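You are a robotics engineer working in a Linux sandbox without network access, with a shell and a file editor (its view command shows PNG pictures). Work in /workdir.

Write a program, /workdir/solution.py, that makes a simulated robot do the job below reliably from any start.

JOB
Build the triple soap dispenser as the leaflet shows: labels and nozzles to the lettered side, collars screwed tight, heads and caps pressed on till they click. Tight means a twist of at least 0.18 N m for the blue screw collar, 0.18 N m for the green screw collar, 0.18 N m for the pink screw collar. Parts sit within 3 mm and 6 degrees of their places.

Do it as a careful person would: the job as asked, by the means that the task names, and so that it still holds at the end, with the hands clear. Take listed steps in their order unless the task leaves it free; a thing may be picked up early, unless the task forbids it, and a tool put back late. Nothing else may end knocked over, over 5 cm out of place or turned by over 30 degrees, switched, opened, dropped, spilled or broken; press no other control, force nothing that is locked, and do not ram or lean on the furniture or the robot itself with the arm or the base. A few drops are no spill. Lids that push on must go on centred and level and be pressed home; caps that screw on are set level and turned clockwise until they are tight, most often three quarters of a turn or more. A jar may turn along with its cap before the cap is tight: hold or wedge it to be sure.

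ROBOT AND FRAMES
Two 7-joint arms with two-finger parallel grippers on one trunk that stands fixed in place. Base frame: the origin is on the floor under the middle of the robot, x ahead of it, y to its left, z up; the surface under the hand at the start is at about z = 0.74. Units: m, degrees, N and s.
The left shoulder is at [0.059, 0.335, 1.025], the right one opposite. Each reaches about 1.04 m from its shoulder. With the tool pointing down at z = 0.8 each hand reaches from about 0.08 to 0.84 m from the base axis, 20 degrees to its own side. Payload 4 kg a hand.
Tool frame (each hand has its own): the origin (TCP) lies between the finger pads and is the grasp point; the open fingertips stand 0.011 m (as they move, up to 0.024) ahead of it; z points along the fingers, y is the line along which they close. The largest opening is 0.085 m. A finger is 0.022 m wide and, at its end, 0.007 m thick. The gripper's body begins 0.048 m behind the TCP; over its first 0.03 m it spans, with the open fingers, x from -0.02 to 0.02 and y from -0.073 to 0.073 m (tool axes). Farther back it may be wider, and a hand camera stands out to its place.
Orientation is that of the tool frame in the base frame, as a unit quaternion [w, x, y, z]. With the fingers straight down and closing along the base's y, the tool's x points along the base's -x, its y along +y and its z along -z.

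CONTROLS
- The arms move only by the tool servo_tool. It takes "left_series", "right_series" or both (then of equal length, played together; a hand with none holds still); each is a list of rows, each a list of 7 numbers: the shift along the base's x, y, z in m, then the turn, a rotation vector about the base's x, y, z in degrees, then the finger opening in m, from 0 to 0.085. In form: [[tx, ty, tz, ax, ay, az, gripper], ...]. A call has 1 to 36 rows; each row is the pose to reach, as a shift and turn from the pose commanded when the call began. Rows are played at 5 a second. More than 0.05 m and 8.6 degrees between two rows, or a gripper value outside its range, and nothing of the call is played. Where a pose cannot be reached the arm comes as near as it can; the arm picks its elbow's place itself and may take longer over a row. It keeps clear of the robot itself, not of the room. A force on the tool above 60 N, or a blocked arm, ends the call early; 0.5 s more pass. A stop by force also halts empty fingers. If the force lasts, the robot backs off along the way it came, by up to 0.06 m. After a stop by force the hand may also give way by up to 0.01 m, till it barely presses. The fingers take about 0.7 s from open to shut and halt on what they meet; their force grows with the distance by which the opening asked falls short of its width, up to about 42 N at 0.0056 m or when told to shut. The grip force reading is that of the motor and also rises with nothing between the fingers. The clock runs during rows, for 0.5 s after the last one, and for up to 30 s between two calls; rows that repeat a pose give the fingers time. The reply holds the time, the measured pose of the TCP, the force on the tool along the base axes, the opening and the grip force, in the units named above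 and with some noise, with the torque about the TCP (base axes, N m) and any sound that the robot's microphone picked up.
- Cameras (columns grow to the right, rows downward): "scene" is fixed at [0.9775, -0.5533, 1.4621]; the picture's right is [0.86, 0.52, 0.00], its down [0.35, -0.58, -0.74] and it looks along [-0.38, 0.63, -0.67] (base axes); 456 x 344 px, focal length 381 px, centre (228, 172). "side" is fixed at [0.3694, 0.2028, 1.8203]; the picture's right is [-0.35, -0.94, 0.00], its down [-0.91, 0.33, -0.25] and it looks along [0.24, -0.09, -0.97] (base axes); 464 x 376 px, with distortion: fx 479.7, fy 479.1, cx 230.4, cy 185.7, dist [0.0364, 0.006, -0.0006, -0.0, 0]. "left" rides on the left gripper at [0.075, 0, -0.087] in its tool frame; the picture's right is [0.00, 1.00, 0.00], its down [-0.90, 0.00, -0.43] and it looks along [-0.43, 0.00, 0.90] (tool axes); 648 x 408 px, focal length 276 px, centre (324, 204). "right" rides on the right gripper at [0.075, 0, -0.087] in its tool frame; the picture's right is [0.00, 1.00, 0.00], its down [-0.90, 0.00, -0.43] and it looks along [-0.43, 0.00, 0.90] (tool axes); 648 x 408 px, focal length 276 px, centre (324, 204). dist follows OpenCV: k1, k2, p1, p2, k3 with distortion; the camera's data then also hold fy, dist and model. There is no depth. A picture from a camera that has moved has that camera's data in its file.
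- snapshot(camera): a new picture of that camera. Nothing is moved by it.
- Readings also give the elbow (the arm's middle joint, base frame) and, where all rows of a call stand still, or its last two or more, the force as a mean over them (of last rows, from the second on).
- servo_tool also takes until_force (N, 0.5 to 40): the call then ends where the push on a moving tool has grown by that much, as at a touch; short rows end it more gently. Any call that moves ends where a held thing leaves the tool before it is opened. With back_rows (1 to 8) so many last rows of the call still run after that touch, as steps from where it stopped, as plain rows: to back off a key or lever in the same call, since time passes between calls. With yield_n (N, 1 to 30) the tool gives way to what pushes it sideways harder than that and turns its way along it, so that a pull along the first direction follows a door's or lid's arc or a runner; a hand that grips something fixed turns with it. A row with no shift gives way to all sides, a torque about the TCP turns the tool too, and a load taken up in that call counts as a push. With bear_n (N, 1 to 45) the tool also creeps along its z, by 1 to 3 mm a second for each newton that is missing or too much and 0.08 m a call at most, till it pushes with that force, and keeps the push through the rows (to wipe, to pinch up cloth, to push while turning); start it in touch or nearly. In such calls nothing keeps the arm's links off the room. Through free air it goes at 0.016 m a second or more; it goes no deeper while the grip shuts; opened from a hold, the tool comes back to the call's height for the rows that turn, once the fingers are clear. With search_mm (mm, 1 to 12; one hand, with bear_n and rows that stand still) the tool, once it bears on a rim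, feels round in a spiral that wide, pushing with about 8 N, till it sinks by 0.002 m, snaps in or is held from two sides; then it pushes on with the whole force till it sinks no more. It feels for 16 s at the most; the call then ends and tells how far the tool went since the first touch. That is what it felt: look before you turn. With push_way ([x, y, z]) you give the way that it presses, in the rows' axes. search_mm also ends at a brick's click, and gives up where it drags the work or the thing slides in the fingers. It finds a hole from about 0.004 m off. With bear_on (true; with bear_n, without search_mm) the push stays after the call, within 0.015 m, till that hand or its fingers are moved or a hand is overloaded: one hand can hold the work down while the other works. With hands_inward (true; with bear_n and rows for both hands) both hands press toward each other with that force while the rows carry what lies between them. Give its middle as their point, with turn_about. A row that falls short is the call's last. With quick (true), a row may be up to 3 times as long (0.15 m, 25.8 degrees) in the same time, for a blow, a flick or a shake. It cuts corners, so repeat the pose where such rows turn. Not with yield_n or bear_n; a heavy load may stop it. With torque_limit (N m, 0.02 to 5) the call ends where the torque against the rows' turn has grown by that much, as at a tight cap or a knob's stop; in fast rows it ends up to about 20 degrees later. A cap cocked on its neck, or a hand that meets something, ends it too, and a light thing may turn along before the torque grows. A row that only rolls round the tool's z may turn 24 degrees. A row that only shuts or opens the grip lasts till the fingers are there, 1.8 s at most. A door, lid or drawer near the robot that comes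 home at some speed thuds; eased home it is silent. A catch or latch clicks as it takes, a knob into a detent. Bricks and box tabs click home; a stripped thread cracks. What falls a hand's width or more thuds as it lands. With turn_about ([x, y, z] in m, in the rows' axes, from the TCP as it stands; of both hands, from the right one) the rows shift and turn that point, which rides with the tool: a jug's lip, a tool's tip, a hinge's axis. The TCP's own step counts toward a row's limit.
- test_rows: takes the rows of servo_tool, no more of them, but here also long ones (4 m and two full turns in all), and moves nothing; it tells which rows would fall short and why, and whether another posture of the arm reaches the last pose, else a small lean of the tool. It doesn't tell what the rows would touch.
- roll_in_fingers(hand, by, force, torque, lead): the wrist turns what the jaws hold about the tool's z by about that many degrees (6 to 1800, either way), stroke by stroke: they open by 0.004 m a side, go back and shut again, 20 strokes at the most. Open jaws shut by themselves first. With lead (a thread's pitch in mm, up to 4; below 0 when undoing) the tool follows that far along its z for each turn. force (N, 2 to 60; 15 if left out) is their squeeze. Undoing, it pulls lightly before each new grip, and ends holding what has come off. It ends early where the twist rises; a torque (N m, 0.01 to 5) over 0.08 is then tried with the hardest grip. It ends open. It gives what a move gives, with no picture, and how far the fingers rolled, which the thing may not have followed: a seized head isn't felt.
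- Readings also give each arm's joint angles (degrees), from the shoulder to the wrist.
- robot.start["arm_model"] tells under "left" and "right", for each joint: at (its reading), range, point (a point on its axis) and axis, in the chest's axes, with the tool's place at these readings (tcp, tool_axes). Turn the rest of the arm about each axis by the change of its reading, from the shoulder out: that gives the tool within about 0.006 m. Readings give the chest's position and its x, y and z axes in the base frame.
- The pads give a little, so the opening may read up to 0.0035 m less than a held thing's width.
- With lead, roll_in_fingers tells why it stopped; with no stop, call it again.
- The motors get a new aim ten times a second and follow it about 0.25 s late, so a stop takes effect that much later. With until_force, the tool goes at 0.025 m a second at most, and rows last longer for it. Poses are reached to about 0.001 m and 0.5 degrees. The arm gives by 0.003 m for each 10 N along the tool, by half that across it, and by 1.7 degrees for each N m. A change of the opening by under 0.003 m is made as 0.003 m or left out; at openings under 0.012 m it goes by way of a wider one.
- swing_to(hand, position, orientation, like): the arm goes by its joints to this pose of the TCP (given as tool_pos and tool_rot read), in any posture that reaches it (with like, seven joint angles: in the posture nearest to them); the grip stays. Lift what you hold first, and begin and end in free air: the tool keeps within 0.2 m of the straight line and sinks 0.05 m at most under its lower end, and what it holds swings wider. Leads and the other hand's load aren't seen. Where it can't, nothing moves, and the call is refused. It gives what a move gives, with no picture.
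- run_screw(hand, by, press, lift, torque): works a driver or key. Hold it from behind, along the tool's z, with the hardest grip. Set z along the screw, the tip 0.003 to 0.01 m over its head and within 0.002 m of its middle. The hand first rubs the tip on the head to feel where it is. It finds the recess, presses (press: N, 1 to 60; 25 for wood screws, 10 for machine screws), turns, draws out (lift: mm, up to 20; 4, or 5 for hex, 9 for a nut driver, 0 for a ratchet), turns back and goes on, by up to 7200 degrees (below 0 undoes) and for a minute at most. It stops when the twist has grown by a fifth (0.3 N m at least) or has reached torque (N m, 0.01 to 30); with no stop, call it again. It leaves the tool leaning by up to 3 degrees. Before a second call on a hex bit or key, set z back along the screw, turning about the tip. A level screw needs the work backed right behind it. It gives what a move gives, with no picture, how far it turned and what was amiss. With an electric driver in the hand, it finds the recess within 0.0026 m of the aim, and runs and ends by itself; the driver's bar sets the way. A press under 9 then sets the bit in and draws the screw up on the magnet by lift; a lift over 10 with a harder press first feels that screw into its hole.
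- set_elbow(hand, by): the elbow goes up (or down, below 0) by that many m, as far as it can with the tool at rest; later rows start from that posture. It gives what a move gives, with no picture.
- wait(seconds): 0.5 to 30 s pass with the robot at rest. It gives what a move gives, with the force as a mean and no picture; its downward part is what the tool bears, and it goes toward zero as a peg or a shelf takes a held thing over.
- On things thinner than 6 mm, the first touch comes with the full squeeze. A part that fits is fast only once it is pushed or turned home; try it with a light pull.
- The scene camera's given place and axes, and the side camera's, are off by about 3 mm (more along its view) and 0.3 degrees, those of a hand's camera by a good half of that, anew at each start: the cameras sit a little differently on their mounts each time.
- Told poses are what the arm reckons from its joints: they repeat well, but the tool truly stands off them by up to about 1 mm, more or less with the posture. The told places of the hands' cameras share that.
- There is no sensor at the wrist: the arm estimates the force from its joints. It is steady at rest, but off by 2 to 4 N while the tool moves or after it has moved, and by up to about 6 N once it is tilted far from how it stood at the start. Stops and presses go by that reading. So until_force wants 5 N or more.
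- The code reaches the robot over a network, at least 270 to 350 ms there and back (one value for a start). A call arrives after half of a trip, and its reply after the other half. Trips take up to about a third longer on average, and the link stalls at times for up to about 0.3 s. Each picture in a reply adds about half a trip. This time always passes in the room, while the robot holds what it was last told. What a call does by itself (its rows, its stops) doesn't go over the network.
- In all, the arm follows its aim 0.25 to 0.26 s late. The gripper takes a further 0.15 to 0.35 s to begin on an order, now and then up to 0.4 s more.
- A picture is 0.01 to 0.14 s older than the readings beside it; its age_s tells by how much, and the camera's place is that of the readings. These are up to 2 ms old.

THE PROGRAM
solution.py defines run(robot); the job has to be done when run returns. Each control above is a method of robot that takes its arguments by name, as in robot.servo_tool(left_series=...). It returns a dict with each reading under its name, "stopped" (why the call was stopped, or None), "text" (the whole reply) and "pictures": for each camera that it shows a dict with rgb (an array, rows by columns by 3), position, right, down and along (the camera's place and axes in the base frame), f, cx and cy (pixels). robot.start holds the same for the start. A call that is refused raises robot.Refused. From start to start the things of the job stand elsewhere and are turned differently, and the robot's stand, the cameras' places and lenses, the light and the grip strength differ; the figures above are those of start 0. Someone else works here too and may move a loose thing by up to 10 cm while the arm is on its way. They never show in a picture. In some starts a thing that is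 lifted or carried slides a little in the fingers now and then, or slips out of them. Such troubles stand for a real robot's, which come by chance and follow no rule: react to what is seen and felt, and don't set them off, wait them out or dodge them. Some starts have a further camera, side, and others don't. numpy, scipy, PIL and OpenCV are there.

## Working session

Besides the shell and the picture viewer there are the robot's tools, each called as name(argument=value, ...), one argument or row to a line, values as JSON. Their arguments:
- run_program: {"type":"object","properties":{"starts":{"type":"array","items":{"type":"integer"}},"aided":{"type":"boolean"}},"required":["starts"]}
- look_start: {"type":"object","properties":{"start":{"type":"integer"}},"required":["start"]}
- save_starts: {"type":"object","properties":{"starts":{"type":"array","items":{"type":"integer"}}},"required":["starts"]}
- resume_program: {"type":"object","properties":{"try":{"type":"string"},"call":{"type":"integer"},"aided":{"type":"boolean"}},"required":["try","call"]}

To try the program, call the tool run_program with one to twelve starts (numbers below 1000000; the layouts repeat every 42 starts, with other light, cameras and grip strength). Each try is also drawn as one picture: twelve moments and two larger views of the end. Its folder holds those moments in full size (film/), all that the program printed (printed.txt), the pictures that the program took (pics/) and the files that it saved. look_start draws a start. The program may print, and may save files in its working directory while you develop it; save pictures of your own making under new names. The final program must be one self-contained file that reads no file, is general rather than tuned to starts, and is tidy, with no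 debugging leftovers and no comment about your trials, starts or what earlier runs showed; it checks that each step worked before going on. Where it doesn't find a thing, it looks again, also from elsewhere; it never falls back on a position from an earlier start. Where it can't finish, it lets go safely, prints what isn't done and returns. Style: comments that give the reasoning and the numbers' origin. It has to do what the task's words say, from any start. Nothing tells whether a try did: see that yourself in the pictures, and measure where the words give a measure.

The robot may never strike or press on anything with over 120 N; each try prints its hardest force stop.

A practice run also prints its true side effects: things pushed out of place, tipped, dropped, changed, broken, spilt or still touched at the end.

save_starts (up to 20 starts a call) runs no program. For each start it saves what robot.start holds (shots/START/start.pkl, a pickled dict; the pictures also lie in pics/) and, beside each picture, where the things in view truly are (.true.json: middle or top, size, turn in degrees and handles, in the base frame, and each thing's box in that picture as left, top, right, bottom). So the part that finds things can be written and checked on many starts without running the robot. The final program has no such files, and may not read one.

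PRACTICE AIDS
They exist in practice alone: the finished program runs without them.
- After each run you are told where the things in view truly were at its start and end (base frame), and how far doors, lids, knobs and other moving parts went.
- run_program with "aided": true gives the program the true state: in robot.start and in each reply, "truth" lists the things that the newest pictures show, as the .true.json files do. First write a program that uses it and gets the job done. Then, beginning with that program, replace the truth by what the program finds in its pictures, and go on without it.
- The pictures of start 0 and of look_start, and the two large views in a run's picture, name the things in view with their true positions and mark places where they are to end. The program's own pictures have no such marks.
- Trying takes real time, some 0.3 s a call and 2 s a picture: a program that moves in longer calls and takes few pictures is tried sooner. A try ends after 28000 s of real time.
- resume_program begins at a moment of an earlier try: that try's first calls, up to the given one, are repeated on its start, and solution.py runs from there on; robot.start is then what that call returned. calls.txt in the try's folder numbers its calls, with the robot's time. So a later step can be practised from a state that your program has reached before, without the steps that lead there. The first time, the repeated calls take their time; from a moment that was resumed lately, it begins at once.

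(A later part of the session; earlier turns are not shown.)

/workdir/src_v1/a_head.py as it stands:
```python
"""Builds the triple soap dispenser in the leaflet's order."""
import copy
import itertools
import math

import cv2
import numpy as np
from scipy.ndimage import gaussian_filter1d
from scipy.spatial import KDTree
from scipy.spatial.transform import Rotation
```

```bash
cd /workdir && cat src/a_head.py src/b_geom.py src/c_shape.py src/d_parts.py
```

```text
"""Builds the triple soap dispenser in the leaflet's order."""
import contextlib
import copy
import functools
import itertools
import math

import cv2
import numpy as np
from scipy.ndimage import gaussian_filter1d
from scipy.spatial import KDTree
from scipy.spatial.transform import Rotation
# ------------------------------------------------------------------------------------------------
# Poses are 4x4 matrices, lengths are metres and angles degrees, as in the robot's controls.
# ------------------------------------------------------------------------------------------------

def frame(at=(0, 0, 0), axes=None):
    pose = np.eye(4)
    pose[:3, 3] = at
    if axes is not None:
        pose[:3, :3] = axes
    return pose


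def turn(vector):
    return Rotation.from_rotvec(vector, degrees=True).as_matrix()


def turn_between(start, end):
    """The rotation vector, about the base's axes, that leads from one pose to the other."""
    return Rotation.from_matrix(end[:3, :3] @ start[:3, :3].T).as_rotvec(degrees=True)


def upright(x, y, z, yaw=0.0):
    return frame((x, y, z), turn((0, 0, yaw)))


def inverse(pose):
    return np.linalg.inv(pose)


def carry(pose, points):
    return np.asarray(points) @ pose[:3, :3].T + pose[:3, 3]


def shifted(pose, x=0.0, y=0.0, z=0.0):
    return frame((x, y, z)) @ pose


def yaw_of(pose):
    return math.degrees(math.atan2(pose[1, 0] - pose[0, 1], pose[0, 0] + pose[1, 1]))


def lean_of(pose):
    """How far a part's own z leans from the vertical."""
    return math.degrees(math.acos(np.clip(pose[2, 2], -1, 1)))


def wrap(angle, period=360.0):
    return (angle + period / 2) % period - period / 2


def length(vector):
    return float(np.linalg.norm(vector))


def heading(angle):
    return np.array([math.cos(math.radians(angle)), math.sin(math.radians(angle)), 0.0])
# ------------------------------------------------------------------------------------------------
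# Shapes: every part is a few upright prisms. The same model serves for seeing and for clearance.
# ------------------------------------------------------------------------------------------------

class Prism:
    """A rectangle of half sides a, b at (x, y), widened all round by r, from z0 up to z1; with no
    rectangle it is a cylinder. Sizes are given in mm. `edges` names the edges that show well
    enough to fit on: t(op), b(ottom), s(ides), in capitals if only where they form the outline
    or, of a hole, only from beneath."""

    def __init__(self, r, z0, z1, a=0.0, b=0.0, x=0.0, y=0.0, edges="TBS", n=28):
        self.r, self.z0, self.z1 = r / 1e3, z0 / 1e3, z1 / 1e3
        self.half, self.mid = np.array([a, b]) / 1e3, np.array([x, y]) / 1e3
        self.edges, self.side_count = edges, max(2, n // 4)
        self.ring, self.out = self.ring_of(n)
        round_corner = [self.r * heading(angle)[:2] for angle in range(15, 360, 30)]
        self.corners = np.array([[*(self.mid + np.sign(p) * self.half + p), z] for p in round_corner for z in (self.z0, self.z1)])

    def ring_of(self, n):
        """About n points round the cross-section, with their outward normals."""
        points, normals = [], []
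        if not self.half.any():
            normals = [heading(360 * k / n)[:2] for k in range(n)]
            points = [self.r * normal for normal in normals]
        else:
            for side in range(4):
                normal, along = heading(90 * side)[:2], heading(90 * side + 90)[:2]
                reach, span = self.half[side % 2], self.half[1 - side % 2]
                count = max(1, round(n * span / self.half.sum() / 2))
                for k in range(count):
                    points.append(normal * (reach + self.r) + along * span * ((2 * k + 1) / count - 1) * 0.94)
                    normals.append(normal)
        return np.array(points) + self.mid, np.array(normals)

    def flat_distance(self, xy):
        """Signed distance from the cross-section."""
        d = np.abs(xy - self.mid) - self.half
        return np.linalg.norm(np.maximum(d, 0), axis=-1) + np.minimum(d.max(axis=-1), 0) - self.r

    def distance(self, points):
        flat = self.flat_distance(points[..., :2])
        up = np.maximum(self.z0 - points[..., 2], points[..., 2] - self.z1)
        return np.hypot(np.maximum(flat, 0), np.maximum(up, 0)) + np.minimum(np.maximum(flat, up), 0)

    def side_lines(self, eye):
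        """The two upright lines where the wall turns away from the eye: foot points and normals."""
        to_eye = eye[:2] - self.mid
        lines = []
        for sign in (1, -1):
            corner = np.zeros(2)
            for _ in range(3):
                way = to_eye - corner
                spread = math.acos(min(1.0, self.r / max(length(way), 1e-6)))
                normal = heading(math.degrees(math.atan2(way[1], way[0]) + sign * spread))[:2]
                corner = np.sign(normal) * self.half
            lines.append((self.mid + corner + self.r * normal, normal))
        return lines


class Shape:
    """Solids less holes. `look` tells how its outline stands out: by 'hue', as 'dark', or 'any' way.
    Edges behind the shape `blind` are not used."""

    def __init__(self, solids, holes=(), look="any", blind=None):
        self.solids, self.holes, self.look, self.blind = solids, holes, look, blind
        self.height = max(s.z1 for s in solids)
        self.radius = max(length(np.abs(s.mid) + s.half) + s.r for s in solids)

    def distance(self, points):
        return np.min([s.distance(points) for s in self.solids], axis=0)

    def surface(self, spacing=0.005):
        """Points all over the tops and walls, to keep the gripper away from."""
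        points = []
        for s in self.solids:
            rim = s.ring_of(math.ceil((8 * s.half.sum() + 2 * math.pi * s.r) / spacing) + 4)[0]
            for z in np.linspace(s.z0, s.z1, math.ceil((s.z1 - s.z0) / spacing) + 1):
                points.append(np.column_stack([rim, np.full(len(rim), z)]))
            x, y = (np.arange(-size, size, spacing) + spacing / 2 for size in s.half + s.r)
            top = np.stack(np.meshgrid(x + s.mid[0], y + s.mid[1], s.z1), axis=-1).reshape(-1, 3)
            points.append(top[s.flat_distance(top[:, :2]) < 0])
        points = np.concatenate(points)
        for h in self.holes:
            points = points[h.distance(points) > 0]
        return points

    def blocks(self, points, eye, beyond=0.0):
        """Whether the shape lies between each point and the eye, or up to `beyond` times as far
        behind the point. All in the shape's frame."""
        way = eye - points
        rise = np.where(np.abs(way[:, 2]) < 1e-9, 1e-9, way[:, 2])
        flat = np.maximum((way[:, :2] ** 2).sum(axis=1), 1e-12)
        skin = 0.0002
        hit = np.zeros(len(points), bool)
        for s in self.solids:
            ends = (np.array([[s.z0 + skin], [s.z1 - skin]]) - points[:, 2]) / rise
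            nearest = ((s.mid - points[:, :2]) * way[:, :2]).sum(axis=1) / flat
            reach = (length(s.half) + s.r) / np.sqrt(flat)
            first = np.maximum(np.maximum(ends.min(axis=0), nearest - reach), -beyond)
            last = np.minimum(np.minimum(ends.max(axis=0), nearest + reach), 1.0)
            test = np.flatnonzero((last > first) & ~hit)
            if len(test):
                t = first[test] + np.linspace(0, 1, 11)[:, None] * (last - first)[test]
                along = points[test] + t[..., None] * way[test]
                inside = s.flat_distance(along[..., :2]) < -skin
                for h in self.holes:
                    if h.z0 < s.z1 and h.z1 > s.z0:
                        inside &= h.distance(along) > skin
                hit[test] = inside.any(axis=0)
        return hit

    def edges(self, eye):
        """Edge points as seen from the eye: place, direction across the edge (out of the solid or
        hole), whether it is a hole's, and whether it is in sight. All in the shape's frame."""
        rows = []
        for s in (*self.solids, *self.holes):
            hole = s in self.holes
            for letter in s.edges:
                if letter in "sS":
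                    count = s.side_count
                    heights = s.z0 + (s.z1 - s.z0) * (np.arange(count) + 0.5) / count
                    for foot, normal in s.side_lines(eye):
                        rows.append(np.column_stack([np.tile(foot, (count, 1)), heights, np.tile(
                            [*normal, 0, 0, 0, 1, hole, letter == "S"], (count, 1))]))
                elif not (hole and letter == "B" and eye[2] > s.z0):
                    z, up = (s.z1, 1.0) if letter in "tT" else (s.z0, -1.0)
                    one = np.ones(len(s.ring))
                    rows.append(np.column_stack([s.ring, z * one, s.out, (0 if hole else up) * one, -s.out[:, 1],
                                                 s.out[:, 0], 0 * one, hole * one, (letter.isupper() and not hole) * one]))
        rows = np.concatenate(rows)
        points, outward, tangent = rows[:, :3], rows[:, 3:6], rows[:, 6:9]
        hole, outline_only = rows[:, 9] > 0, rows[:, 10] > 0
        across = np.cross(tangent, eye - points)
        across /= np.maximum(np.linalg.norm(across, axis=1, keepdims=True), 1e-9)
        across *= np.where((across * outward).sum(axis=1) < 0, -1.0, 1.0)[:, None]
        outline = ~self.blocks(points + 0.0008 * across, eye, beyond=2.0) & ~hole
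        seen = ~self.blocks(points, eye) & (outline | ~outline_only)
        if self.blind:
            seen &= ~self.blind.blocks(points, eye)
        return points, across, hole, outline, seen
# ------------------------------------------------------------------------------------------------
# The parts. Sizes were measured by fitting these shapes to close pictures. A part's frame has its
# origin under its axis; labels and nozzles face its -y, and blue is at the stand's -x.
# ------------------------------------------------------------------------------------------------

TABLE = 0.74
COLOURS = ("blue", "green", "pink")
POCKETS = (-68, 0, 68)      # mm along the stand, in the order of COLOURS
POSTS = (-114, 114)
SLOTS = (-50, 0, 50)        # mm along the rack that holds the inserts


class Kind:
    """A shape, how to find it and how to hold it; lengths are given in mm.

    It looks the same again after `period` degrees (0: round). Standing `rest` above the table, it
    is sought by its cross-section at the `levels`, which repeats after `outline_period` degrees.
    After a fall it is sought at the `leans`, in `steps` of degrees for its axis and about that.

    The pads close on its `width` within a `span` of heights, or on its `flats`, given as the tool's
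    yaw and the place along x. Where it stands, the fingertips go as `low` as this, and its axis
    passes `bite` behind them. It may be let go on the table at the leans in `rests`."""

    def __init__(self, shape, period=0, rest=0.0, levels=(), outline_period=None, leans=range(0, 181, 30), steps=(30, 30),
                 width=0.0, span=(0, 0), flats=None, low=0.0, bite=0.0, rests=(0, 20, 90, 180)):
        self.shape, self.period, self.rest, self.levels = shape, period, rest / 1e3, levels
        self.outline_period, self.leans, self.steps = outline_period or period, leans, steps
        self.width, self.span, self.flats = width / 1e3, np.divide(span, 1e3), flats
        self.low, self.bite, self.rests = low / 1e3, bite / 1e3, rests
        self.cloud = shape.surface()
        self.middle, self.girth = self.cloud.mean(axis=0) * (0, 0, 1), max(s.r + s.half.min() for s in shape.solids)
        self.size = np.linalg.norm(self.cloud - self.middle, axis=1).max()


STAND = Kind(Shape(
    [Prism(3, 0, 29.7, 127, 37, edges="tB", n=60)]
    + [Prism(7, 29.7, 93.5, x=x, edges="Ts", n=12) for x in POSTS]
    + [Prism(4, 93.5, 113, x=x, edges="s", n=12) for x in POSTS],
    [Prism(0, 8, 29.71, 24.7, 24.7, x=x, edges="tb", n=24) for x in POCKETS]),
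    period=360, levels=(2, 29), outline_period=180)
BOTTLE = Kind(Shape(
    [Prism(4.5, 0, 84, 19.2, 19.2), Prism(14, 84, 112.5, edges="TS")],
    [Prism(10.7, 60, 112.51, edges="t")], "hue",
    blind=Shape([Prism(3.5, 20, 70, 16, y=-24)])),      # at a slant, its label would be taken for its outline
    period=360, levels=(3, 83), outline_period=90, leans=(0, 20, 40, 60, 75, 90, 110, 180), steps=(15, 45),
    width=28, span=(85, 112), low=88, bite=12, rests=(0, 90))
YOKE = Kind(Shape(
    [Prism(6, 0, 8, 121, 18, edges="TB", n=60)],
    [Prism(15.3, -0.01, 8.01, x=x, edges="t", n=20) for x in POCKETS]
    + [Prism(4.8, -0.01, 8.01, x=x, edges="t", n=12) for x in POSTS], "dark"),
    period=180, rest=14, levels=(7,), leans=(0, 12, 25, 45), steps=(15, 6),
    width=48, flats=[(yaw, x) for yaw in (0, 180) for x in (0, -68, 68)], low=-2, bite=6, rests=(0,))
CAP = Kind(Shape(
    [Prism(10.4, 0, 15.5), Prism(8.6, 15.5, 19, edges="T")],
    [Prism(4.3, -0.01, 13, edges="B", n=12)], "dark"),
    levels=(1, 15), width=20.8, span=(0, 15.5), low=4, bite=7)
INSERT = Kind(Shape(
    [Prism(3, 0, 44, edges="SB", n=20), Prism(7, 44, 52, edges=""), Prism(9.8, 52, 78, edges="S", n=20),
     Prism(13.4, 78, 80, edges="tB", n=24), Prism(6.9, 80, 102, edges="ts", n=16), Prism(3.7, 102, 120, edges="ts", n=12)]),
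    leans=(0, 20, 40, 55, 70, 82, 95, 110), steps=(8, 0), width=13.6, span=(80, 102), low=83, bite=9, rests=(82, 55))
COLLAR = Kind(Shape(
    [Prism(17.3, 0, 17.5)],
    [Prism(7.5, 15, 17.51, edges="tB", n=20), Prism(14.7, -0.01, 15.01, edges="B", n=20)], "hue"),
    levels=(1, 17), width=34.6, span=(0, 17.5), low=5, bite=6)
HEAD = Kind(Shape(
    [Prism(11.9, 0, 16.6), Prism(10.7, 16.6, 20, edges="T"), Prism(0.5, 13, 17.5, 3.4, 13.5, y=-22, edges="TB", n=24)],
    [Prism(5.3, -0.01, 12, edges="B", n=12)], "hue"),
    period=360, levels=(15,), width=23.8, span=(0, 16.6), low=4, bite=7)
RACK = Kind(Shape(
    [Prism(0.5, 82, 90, 84.5, 24.5, edges="tb", n=40), Prism(0.5, 0, 7, 84.5, 34.5, edges="TB", n=40)]
    + [Prism(0.5, 7, 82, 4, 24.5, x=x, edges="") for x in (-80, 80)], look="hue"), period=180, levels=(5, 89))
LABEL = Kind(Shape([Prism(1, 5, 25, 30, 0.5, y=-40)]))     # on the stand, before each pocket
TRESTLE = Kind(Shape([Prism(0.5, 0, 14, 5, 36, x=x, edges="") for x in (-34, 34)]), period=180)


class Part:
    def __init__(self, name, kind, pose=None, colour=None):
        self.name, self.kind, self.pose, self.colour = name, kind, pose, colour
        self.last_seen = None       # x and y, while it has no pose
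        self.front_known = False    # for labelled parts: whether the pose tells which side has the label
        self.racked = kind is INSERT

    def lose(self, where):
        self.pose, self.last_seen, self.front_known = None, where[:2], False

    def at(self, pose):
        return Part(self.name, self.kind, pose, self.colour)

    @property
    def middle(self):
        return carry(self.pose, self.kind.middle)

    @property
    def stands(self):
        return lean_of(self.pose) < 0.1

    @property
    def cloud(self):
        return carry(self.pose, self.kind.cloud)


def fingertips(opening):
    """How far ahead of the TCP the tips stand: the fingers swing forward as they close."""
    return float(np.interp(opening, (0.02, 0.045, 0.06, 0.072, 0.085), (0.024, 0.022, 0.019, 0.016, 0.011)))


def gripper_boxes(opening):
    """One half (y > 0) of the gripper as boxes, by low and high corner in the tool frame. Sizes are
    from its description and from pictures that one hand took of the other."""
    w, tip = opening * 500, fingertips(opening) * 1e3
    return np.array([
        [(-11, w, tip - 6), (11, w + 7, tip)],                          # fingertip
        [(-11, w, tip - 44), (11, w + 14, tip - 6)],                    # pad
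        [(-18, w, -100), (18, w + 32, tip - 43)],                       # linkage
        [(-18, w, -100), (18, (w + 32 + 70) / 2, -35)],
        [(-20, 0, -100), (20, max(70, w + 32), -48)],                   # palm
        [(-56, 0, -125), (100, 45, -78)],                               # camera and its bracket
        [(-56, 0, -380), (80, 55, -125)]]) / 1e3                        # wrist
```

```bash
cd /workdir && cat src/e_vision.py src/f_fallen.py
```

```text
# ------------------------------------------------------------------------------------------------
# Seeing: pictures, and fitting shapes to their edges
# ------------------------------------------------------------------------------------------------

# Weights on r, g, b that answer to one colour and not to grey, so shadows leave no edge in them.
HUE = {"blue": (-1.0, 0.0, 1.0), "green": (-0.5, 1.0, -0.5), "pink": (1.0, -1.0, 0.0),
       "wood": (1.0, 0.0, -1.0), "white": (-0.7, 0.0, 1.3)}


def ramp(value, low, high):
    return np.clip((value - low) / (high - low), 0, 1)


class View:
    """A picture, scaled so that the table reads (1, 1, 1) whatever the light and the camera."""

    def __init__(self, picture, arm):
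        self.lens = np.array([[picture["f"], 0, picture["cx"] - 0.5], [0, picture["f"], picture["cy"] - 0.5], [0, 0, 1]])
        self.arm, self.tool, self.maps = arm, arm.pose, {}
        self.held = [arm.load.at(arm.pose @ arm.grip)] if arm.load else []
        half = gripper_boxes(arm.width)[:5]
        self.boxes = np.concatenate([half, np.sort(half * (1, -1, 1), axis=1)])
        rgb = np.asarray(picture["rgb"], np.float32)
        self.size = rgb.shape[1::-1]
        pixels = rgb[:int(0.6 * len(rgb)):4, ::4].reshape(-1, 3)
        grey = pixels[(np.ptp(pixels, axis=1) < 0.2 * pixels.max(axis=1)) & (pixels.min(axis=1) > 85)]
        self.rgb = rgb / np.float32(np.median(grey, axis=0) if len(grey) > 200 else 150.0)

    @property
    def pose(self):
        return self.tool @ self.arm.mount

    def from_tool(self, tool):
        """The same camera with the tool elsewhere, to foresee what it would show from there."""
        view, move = copy.copy(self), tool @ inverse(self.tool)
        view.tool, view.held = tool, [part.at(move @ part.pose) for part in self.held]
        return view

    def project(self, points):
        """Pixels and depths."""
        local = carry(inverse(self.pose), points)
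        return (local @ self.lens[:2].T) / np.maximum(local[..., 2:], 0.004), local[..., 2]

    def sample(self, image, pixels):
        pixels = np.float32(pixels)
        return cv2.remap(image, pixels[..., 0], pixels[..., 1], cv2.INTER_LINEAR, borderMode=cv2.BORDER_REPLICATE)

    def likeness(self, colour):
        """For each pixel, from 0 to 1, how much it looks like this colour."""
        if colour not in self.maps:
            r, g, b = cv2.split(cv2.GaussianBlur(self.rgb, (0, 0), 0.7))
            total = r + g + b + 0.25            # the constant keeps the grain of black things colourless
            self.maps[colour] = np.float32({
                "blue": lambda: ramp((b - r) / total, 0.07, 0.13) * ramp(b, 0.15, 0.3),
                "green": lambda: ramp((g - np.maximum(r, b)) / total, 0.035, 0.075),
                "pink": lambda: ramp((r - g) / total, 0.07, 0.13) * ramp((b - g) / total, -0.02, 0.0),
                "wood": lambda: ramp((r - b) / total, 0.06, 0.12) * ramp((g - b) / total, 0.02, 0.05) * (r > g),
                "slate": lambda: np.interp(cv2.blur((b - r) / total, (3, 3)), (-0.004, 0.018, 0.05, 0.08), (0, 1, 1, 0)),
                "black": lambda: ramp(-np.maximum(np.maximum(r, g), b), -0.75, -0.42),
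                "white": lambda: ramp(np.minimum(r, b) / self.shade(g), 1.06, 1.2),
                "bare": lambda: ramp(g, 0.55, 0.7) * ramp(-np.ptp([r, g, b], axis=0) / total, -0.05, -0.03),
            }[colour]())
        return self.maps[colour]

    def shade(self, light):
        """How bright the table is round each pixel; white parts are only a fifth brighter."""
        return cv2.medianBlur(np.uint8(128 * np.where(self.likeness("bare") > 0.5, np.minimum(light, 1.9), 1.0)), 71) / 128

    def open_pixels(self, parts):
        """1 where neither the gripper nor one of these parts is in the picture."""
        mask = np.ones(self.size[::-1], np.uint8)
        solids = [carry(self.tool, list(itertools.product(*box.T))) for box in self.boxes]
        solids += [carry(part.pose, s.corners) for part in parts + self.held for s in part.kind.shape.solids]
        for corners in solids:
            pixels, depth = self.project(corners)
            if depth.min() > 0.005:
                cv2.fillConvexPoly(mask, cv2.convexHull(np.int32(np.round(pixels))), 0)
        return np.float32(cv2.erode(mask, np.ones((3, 3), np.uint8), borderValue=0))

    def shows(self, points, parts, but=None, margin=4):
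        """Which points are in the picture and hidden neither by the gripper nor by a part."""
        pixels, depth = self.project(points)
        shown = (depth > 0.02) & ((pixels > margin) & (pixels < np.subtract(self.size, margin + 1))).all(axis=1)
        eye = self.pose[:3, 3]
        if shown.any():
            start = carry(inverse(self.tool), eye)
            way = carry(inverse(self.tool), points) - start
            cuts = (self.boxes[:, :, None] - start) / np.where(np.abs(way) < 1e-9, 1e-9, way)
            enter, leave = cuts.min(axis=1).max(axis=2), cuts.max(axis=1).min(axis=2)
            shown &= ~((enter < leave) & (enter < 1) & (leave > 0)).any(axis=0)
        way = points - eye
        way /= np.linalg.norm(way, axis=1, keepdims=True)
        for part in parts + self.held:
            shape = part.kind.shape
            middle = carry(part.pose, (0, 0, shape.height / 2)) - eye
            test = shown & (middle @ middle - (way @ middle) ** 2 < shape.radius ** 2 + shape.height ** 2 / 4)
            if test.any() and part is not but:
                back = inverse(part.pose)
                shown[test] = ~shape.blocks(carry(back, points[test]), carry(back, eye))
        return shown

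    def detail(self, points, parts, but=None):
        """How well the points show, as the mean of the pixels to a millimetre at each."""
        distance = np.linalg.norm(points - self.pose[:3, 3], axis=1)
        return float((self.shows(points, parts, but, margin=10) * 0.001 * self.lens[0, 0] / distance).mean())


class Edges:
    """A part's edges in one view: their points, how each one's pixel moves across the edge with the
    point (`pull`), how far off the picture's edge lies (`off`, in pixels) and how clear it is.
    They are sought `reach` m to either side, and 2 pixels at least."""

    def __init__(self, part, view, reach, others):
        shape, eye = part.kind.shape, view.pose[:3, 3]
        points, across, hole, outline, seen = shape.edges(carry(inverse(part.pose), eye))
        points, across = carry(part.pose, points), across @ part.pose[:3, :3].T
        for side in (0.0015, -0.0015):          # an edge next to a cover would be taken for the cover's
            if seen.any():
                seen[seen] = view.shows(points[seen] + side * across[seen], others, but=part)
        self.view, self.points = view, points[seen]
        self.pull, self.off, self.weight, self.reach = np.zeros((0, 3)), np.zeros(0), np.zeros(0), np.zeros(0)
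        if not seen.any():
            return
        pixels, depth = view.project(self.points)
        normal = across[seen] @ view.pose[:3, :2]
        scale = np.linalg.norm(normal, axis=1, keepdims=True)
        normal /= scale
        self.pull = across[seen] * view.lens[0, 0] / (depth[:, None] * scale)

        reach = max(2, round(reach * view.lens[0, 0] / np.median(depth)))
        steps = np.arange(-reach - 3, reach + 3.01, 0.5)
        line = pixels[:, None] + steps[:, None] * normal[:, None]
        profile = sum(view.sample(view.rgb, line + k * (normal[:, ::-1] * (1, -1))[:, None]) for k in (-1, 0, 1)) / 3
        slope = gaussian_filter1d(profile, 1.6, axis=1, order=1) * 2
        answer = np.sqrt((slope ** 2).mean(axis=2))
        if shape.look == "hue":
            answer[outline[seen]] = -(slope @ HUE[part.colour])[outline[seen]]
            answer[hole[seen]] = np.maximum(slope.mean(axis=2), slope @ HUE[part.colour])[hole[seen]]
        elif shape.look == "dark":
            answer[outline[seen]] = slope.mean(axis=2)[outline[seen]]
        peak = (answer >= np.roll(answer, 1, axis=1)) & (answer >= np.roll(answer, -1, axis=1)) & (np.abs(steps) <= reach)
        best = np.where(peak, answer * np.exp(-0.8 * (steps / reach) ** 2), -1).argmax(axis=1).clip(1, len(steps) - 2)
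        rows = np.arange(len(best))
        before, top, after = (answer[rows, best + k] for k in (-1, 0, 1))
        self.off = steps[best] + 0.25 * np.clip((before - after) / np.minimum(before - 2 * top + after, -1e-9), -2, 2)
        self.reach = np.full(len(rows), reach)
        self.weight = ramp(top, 0.012, 0.05) * peak[rows, best]        # grain alone gives slopes of about 0.01

    def slopes(self, about):
        """How `off` shrinks with a shift (m) and a turn (degrees) about this point."""
        return np.hstack([self.pull, np.radians(np.cross(self.points - about, self.pull))])


EDGE_NOISE = 0.6    # pixels; about twice the scatter, since neighbouring points err alike


def solve(edges, slopes, moved, freedom):
    """The step that best explains the edges, ignoring strays, given that the unknowns have already
    `moved` from where they were believed to within `freedom`; the doubt left in each; and the share
    of the edge points that then lie within a pixel of a clear edge."""
    off, weight, reach = (np.concatenate([getattr(e, name) for e in edges]) for name in ("off", "weight", "reach"))
    prior = 1 / np.maximum(freedom, 1e-7) ** 2
    step = np.zeros(len(prior))
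    for narrowing in np.geomspace(1, 4, 6):
        weights = weight / (1 + ((off - slopes @ step) * narrowing / reach) ** 2) ** 2 / EDGE_NOISE ** 2
        normal = slopes.T @ (slopes * weights[:, None]) + np.diag(prior)
        step = np.linalg.solve(normal, slopes.T @ (weights * off) - prior * moved)
    support = (np.sqrt(weight) * (np.abs(off - slopes @ step) < 1.0)).sum() / max(len(off), 1)
    return step, np.sqrt(np.diag(np.linalg.inv(normal))), float(support)


def nudge(step, about):
    return frame(about + step[:3], turn(step[3:])) @ frame(-about)


def narrowing_from(reach):
    return [reach / 2 ** k for k in range(5) if reach / 2 ** k > 0.0012] + [0.0, 0.0]


class Fit:
    """Moves the parts as one body onto their edges in the views. `freedom` gives the doubt in x, y, z
    and in the turns about them, along the axes of `pivot` and about its origin."""

    def __init__(self, parts, views, others, freedom, reach, pivot=None):
        pivot = frame(parts[0].pose[:3, 3]) if pivot is None else pivot
        axes = np.kron(np.eye(2), pivot[:3, :3])
        self.moved = np.zeros(6)
        for within in narrowing_from(reach):
            edges = [Edges(part, view, within, others) for part in parts for view in views]
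            slopes = np.concatenate([e.slopes(pivot[:3, 3]) for e in edges]) @ axes
            step, self.doubt, self.support = solve(edges, slopes, self.moved, np.array(freedom, float))
            for part in parts:
                part.pose = nudge(axes @ step, pivot[:3, 3]) @ part.pose
            pivot = shifted(pivot, *(axes @ step)[:3])
            self.moved += step
        self.count = len(slopes)


def on_table(xy, yaw, z=0.0):
    return (xy, xy, z, 0, 0, yaw)


def calibrate(arm, views, parts):
    """Finds how the camera sits on its mount: the same parts must show in the same places in views
    taken with the tool turned different ways. The parts' places are solved along with it."""
    parts = [part.at(part.pose) for part in parts]
    freedom = np.array([0.002] * 3 + [0.25] * 3 + [0.003, 0.003, 2.0] * len(parts))
    moved = np.zeros(len(freedom))
    for within in narrowing_from(0.006):
        edges, slopes = [], []
        for (k, part), view in itertools.product(enumerate(parts), views):
            edges.append(Edges(part, view, within, parts))
            slopes.append(np.zeros((len(edges[-1].off), len(freedom))))
            slopes[-1][:, :6] = -edges[-1].slopes(view.pose[:3, 3]) @ np.kron(np.eye(2), view.pose[:3, :3])
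            slopes[-1][:, 6 + 3 * k:9 + 3 * k] = edges[-1].slopes(part.pose[:3, 3])[:, [0, 1, 5]]
        step = solve(edges, np.concatenate(slopes), moved, freedom)[0]
        moved += step
        arm.mount = arm.mount @ nudge(step[:6], np.zeros(3))
        for part, (x, y, yaw) in zip(parts, step[6:].reshape(-1, 3)):
            part.pose = nudge(np.array([x, y, 0, 0, 0, yaw]), part.pose[:3, 3]) @ part.pose
# ------------------------------------------------------------------------------------------------
# Finding a thing that has fallen, whichever way up it lies
# ------------------------------------------------------------------------------------------------

def lookalikes(part, known):
    """The known things that show the part's colour too."""
    alike = [other for other in known if other.colour == part.colour or (other.colour, part.colour) == ("slate", "black")
             or (other.kind is BOTTLE and part.colour in ("white", "black"))]
    return alike + [Part("label", LABEL, stand.pose @ frame((x / 1e3, 0, 0))) for stand in known if stand.kind is STAND
                    for colour, x in zip(COLOURS, POCKETS) if colour == part.colour]


def sighting(part, views, known, room, area, refuted=()):
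    """The point where the views show a patch of the part's colour that no known thing explains, and
    its contrast, from 0 to 1. It is taken to be low down unless the views agree on a higher place."""
    ground, alike, best = Ground(area, 0.004), lookalikes(part, known), (0.0, None)
    allowed = room.holds(ground.xy, -0.01)
    for point in refuted:
        allowed &= np.linalg.norm(ground.xy - point[:2], axis=2) > 0.03
    for z in np.arange(0.01, 0.14, 0.015) if len(views) > 1 else [0.01]:
        filled = ground.footprints(views, lambda view: view.likeness(part.colour), [TABLE + z], alike)[0]
        inner, outer = (cv2.GaussianBlur(filled, (0, 0), spread * part.kind.girth / ground.cell) for spread in (0.6, 2.4))
        contrast = (inner - outer) * allowed * (1 - 2 * z)
        peak = np.unravel_index(contrast.argmax(), contrast.shape)
        if contrast[peak] > best[0]:
            best = (float(contrast[peak]), np.array([*ground.xy[peak], TABLE + z]))
    return best


class Window:
    """One view round a point, on a small grid square to the line of sight: 1 where it shows the
    part's colour, -1 where it does not, and about 0 where something else covers or explains it."""
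    HALF = 48

    def __init__(self, view, part, known, middle, cell):
        self.eye = view.pose[:3, 3]
        self.axes = Rotation.align_vectors([middle - self.eye], [(0, 0, 1)])[0].as_matrix()
        self.scale = length(middle - self.eye) / cell
        rows, columns = np.mgrid[-self.HALF:self.HALF + 1, -self.HALF:self.HALF + 1] * cell
        points = middle + columns[..., None] * self.axes[:, 0] + rows[..., None] * self.axes[:, 1]
        pixels = view.project(points)[0]
        likeness = view.sample(cv2.GaussianBlur(view.likeness(part.colour), (0, 0), 0.4 * view.lens[0, 0] / self.scale), pixels)
        if part.kind is BOTTLE:         # its label is 36 mm wide
            likeness = cv2.morphologyEx(likeness, cv2.MORPH_CLOSE, disc(13))
        if part.kind is INSERT:         # only the lit half of its width is brighter than the table
            likeness = np.minimum(2.5 * likeness, 1)
        level = self.eye + (points - self.eye) * np.clip((middle[2] - self.eye[2]) / (points[..., 2:] - self.eye[2]), 0.3, 1)
        self.free = (view.sample(view.open_pixels(lookalikes(part, known)), pixels)
                     * np.maximum(view.shows(level.reshape(-1, 3), known).reshape(rows.shape), likeness))
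        self.votes = np.float32((2 * likeness - 1) * self.free - 0.1 * (1 - self.free))

    def cells(self, points):
        local = (points - self.eye) @ self.axes
        return np.float32(local[..., :2] * self.scale / local[..., 2:] + self.HALF)

    def outline(self, kind, pose):
        mask = np.zeros(self.votes.shape, np.float32)
        for s in kind.shape.solids:
            cv2.fillConvexPoly(mask, cv2.convexHull(np.int32(16 * self.cells(carry(pose, s.corners)))), 1, shift=4)
        return mask


def rough_poses(part, views, known, point, count=8):
    """The unlike poses near this point whose outlines take in most of the part's colour."""
    kind, ranked, poses = part.kind, [], []
    windows = [Window(view, part, known, point, kind.size / 20) for view in views]
    shifts = np.stack(np.mgrid[-13:14, -13:14, -8:9], axis=-1).reshape(-1, 3) * kind.size / 16
    cells = [window.cells(point + shifts)[None] for window in windows]
    step, spin = kind.steps
    for lean in kind.leans:
        ways = np.linspace(0, 360, max(1, round(360 * math.sin(math.radians(lean)) / step)), endpoint=False)
        for way, about in itertools.product(ways, np.arange(0, kind.outline_period, spin) if kind.period else [0]):
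            pose = frame(point, turn((0, 0, way)) @ turn((0, lean, 0)) @ turn((0, 0, about))) @ frame(-kind.middle)
            votes = sum(cv2.remap(cv2.filter2D(window.votes, -1, window.outline(kind, pose)[20:-20, 20:-20], borderType=cv2.BORDER_CONSTANT),
                                  at, None, cv2.INTER_LINEAR)[0] for window, at in zip(windows, cells))
            votes[carry(pose, kind.cloud)[:, 2].min() + shifts[:, 2] < TABLE - kind.size / 16] = -np.inf
            ranked.append((votes.max(), shifted(pose, *shifts[votes.argmax()])))
    for _, pose in sorted(ranked, key=lambda entry: -entry[0]):
        if len(poses) < count and all(length(turn_between(pose, other)) > 1.2 * step for other in poses):
            poses.append(pose)
    return poses


def recognise(part, views, known, point):
    """Looks for the part near this point and sets its pose; tells whether it was found. Outlines
    hardly tell top from bottom, so the best of them are fitted to the edges both ways up."""
    kind = part.kind
    point = carry(rough_poses(part, views, known, point)[0], kind.middle)
    poses = rough_poses(part, views, known, point)
    poses += [pose @ frame(2 * kind.middle, turn((0, 180, 0))) for pose in poses[:3] if kind is not YOKE]
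    windows = [Window(view, part, known, point, kind.size / 20) for view in views]
    fits = []
    for pose in poses:
        trial = part.at(pose)
        for reach in (max(kind.size / 7, 0.003), 0.003):
            fit = Fit([trial], views, known, (reach, reach, reach, *np.divide(kind.steps, 2)[[0, 0, 1]] * (1, 1, bool(kind.period))),
                      reach, pivot=trial.pose @ frame(kind.middle))
        masks = [window.outline(kind, trial.pose) for window in windows]
        fill = (sum((mask * window.votes).sum() for mask, window in zip(masks, windows))
                / max(sum((mask * window.free).sum() for mask, window in zip(masks, windows)), 1))
        sunk = max(0.0, TABLE - 0.002 - trial.cloud[:, 2].min())
        fits.append((fit.support + fill / 4 - sunk / 0.02, fit, fill, trial.pose))
    fits.sort(key=lambda entry: -entry[0])
    _, fit, fill, pose = fits[0]
    log(part.name, [(round(float(a), 2), round(b.support, 2), b.count, round(float(c), 2), round(lean_of(p))) for a, b, c, p in fits[:4]])
    if fit.support < 0.45 or fit.count < 30 or fill < -0.3:
        return False
    part.pose = settled(part.at(pose), views, known, fit.support)
    return True


def settled(part, views, known, support):
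    """A free fit is off by up to 4 degrees and 2 mm. So the part is taken to stand upright, and to
    touch the table, where the edges allow that."""
    if lean_of(part.pose) < 12:
        trial = part.at(upright(*part.middle, yaw_of(part.pose)) @ frame(-part.kind.middle))
        if Fit([trial], views, known, on_table(0.002, 3 if part.kind.period else 0, 0.002), 0.002).support > support - 0.08:
            part = trial
    gap = part.cloud[:, 2].min() - TABLE
    if gap < 0.003:
        part.pose = shifted(part.pose, z=-gap)
        Fit([part], views, known, on_table(0.002, 0), 0.002)
    return part.pose
```

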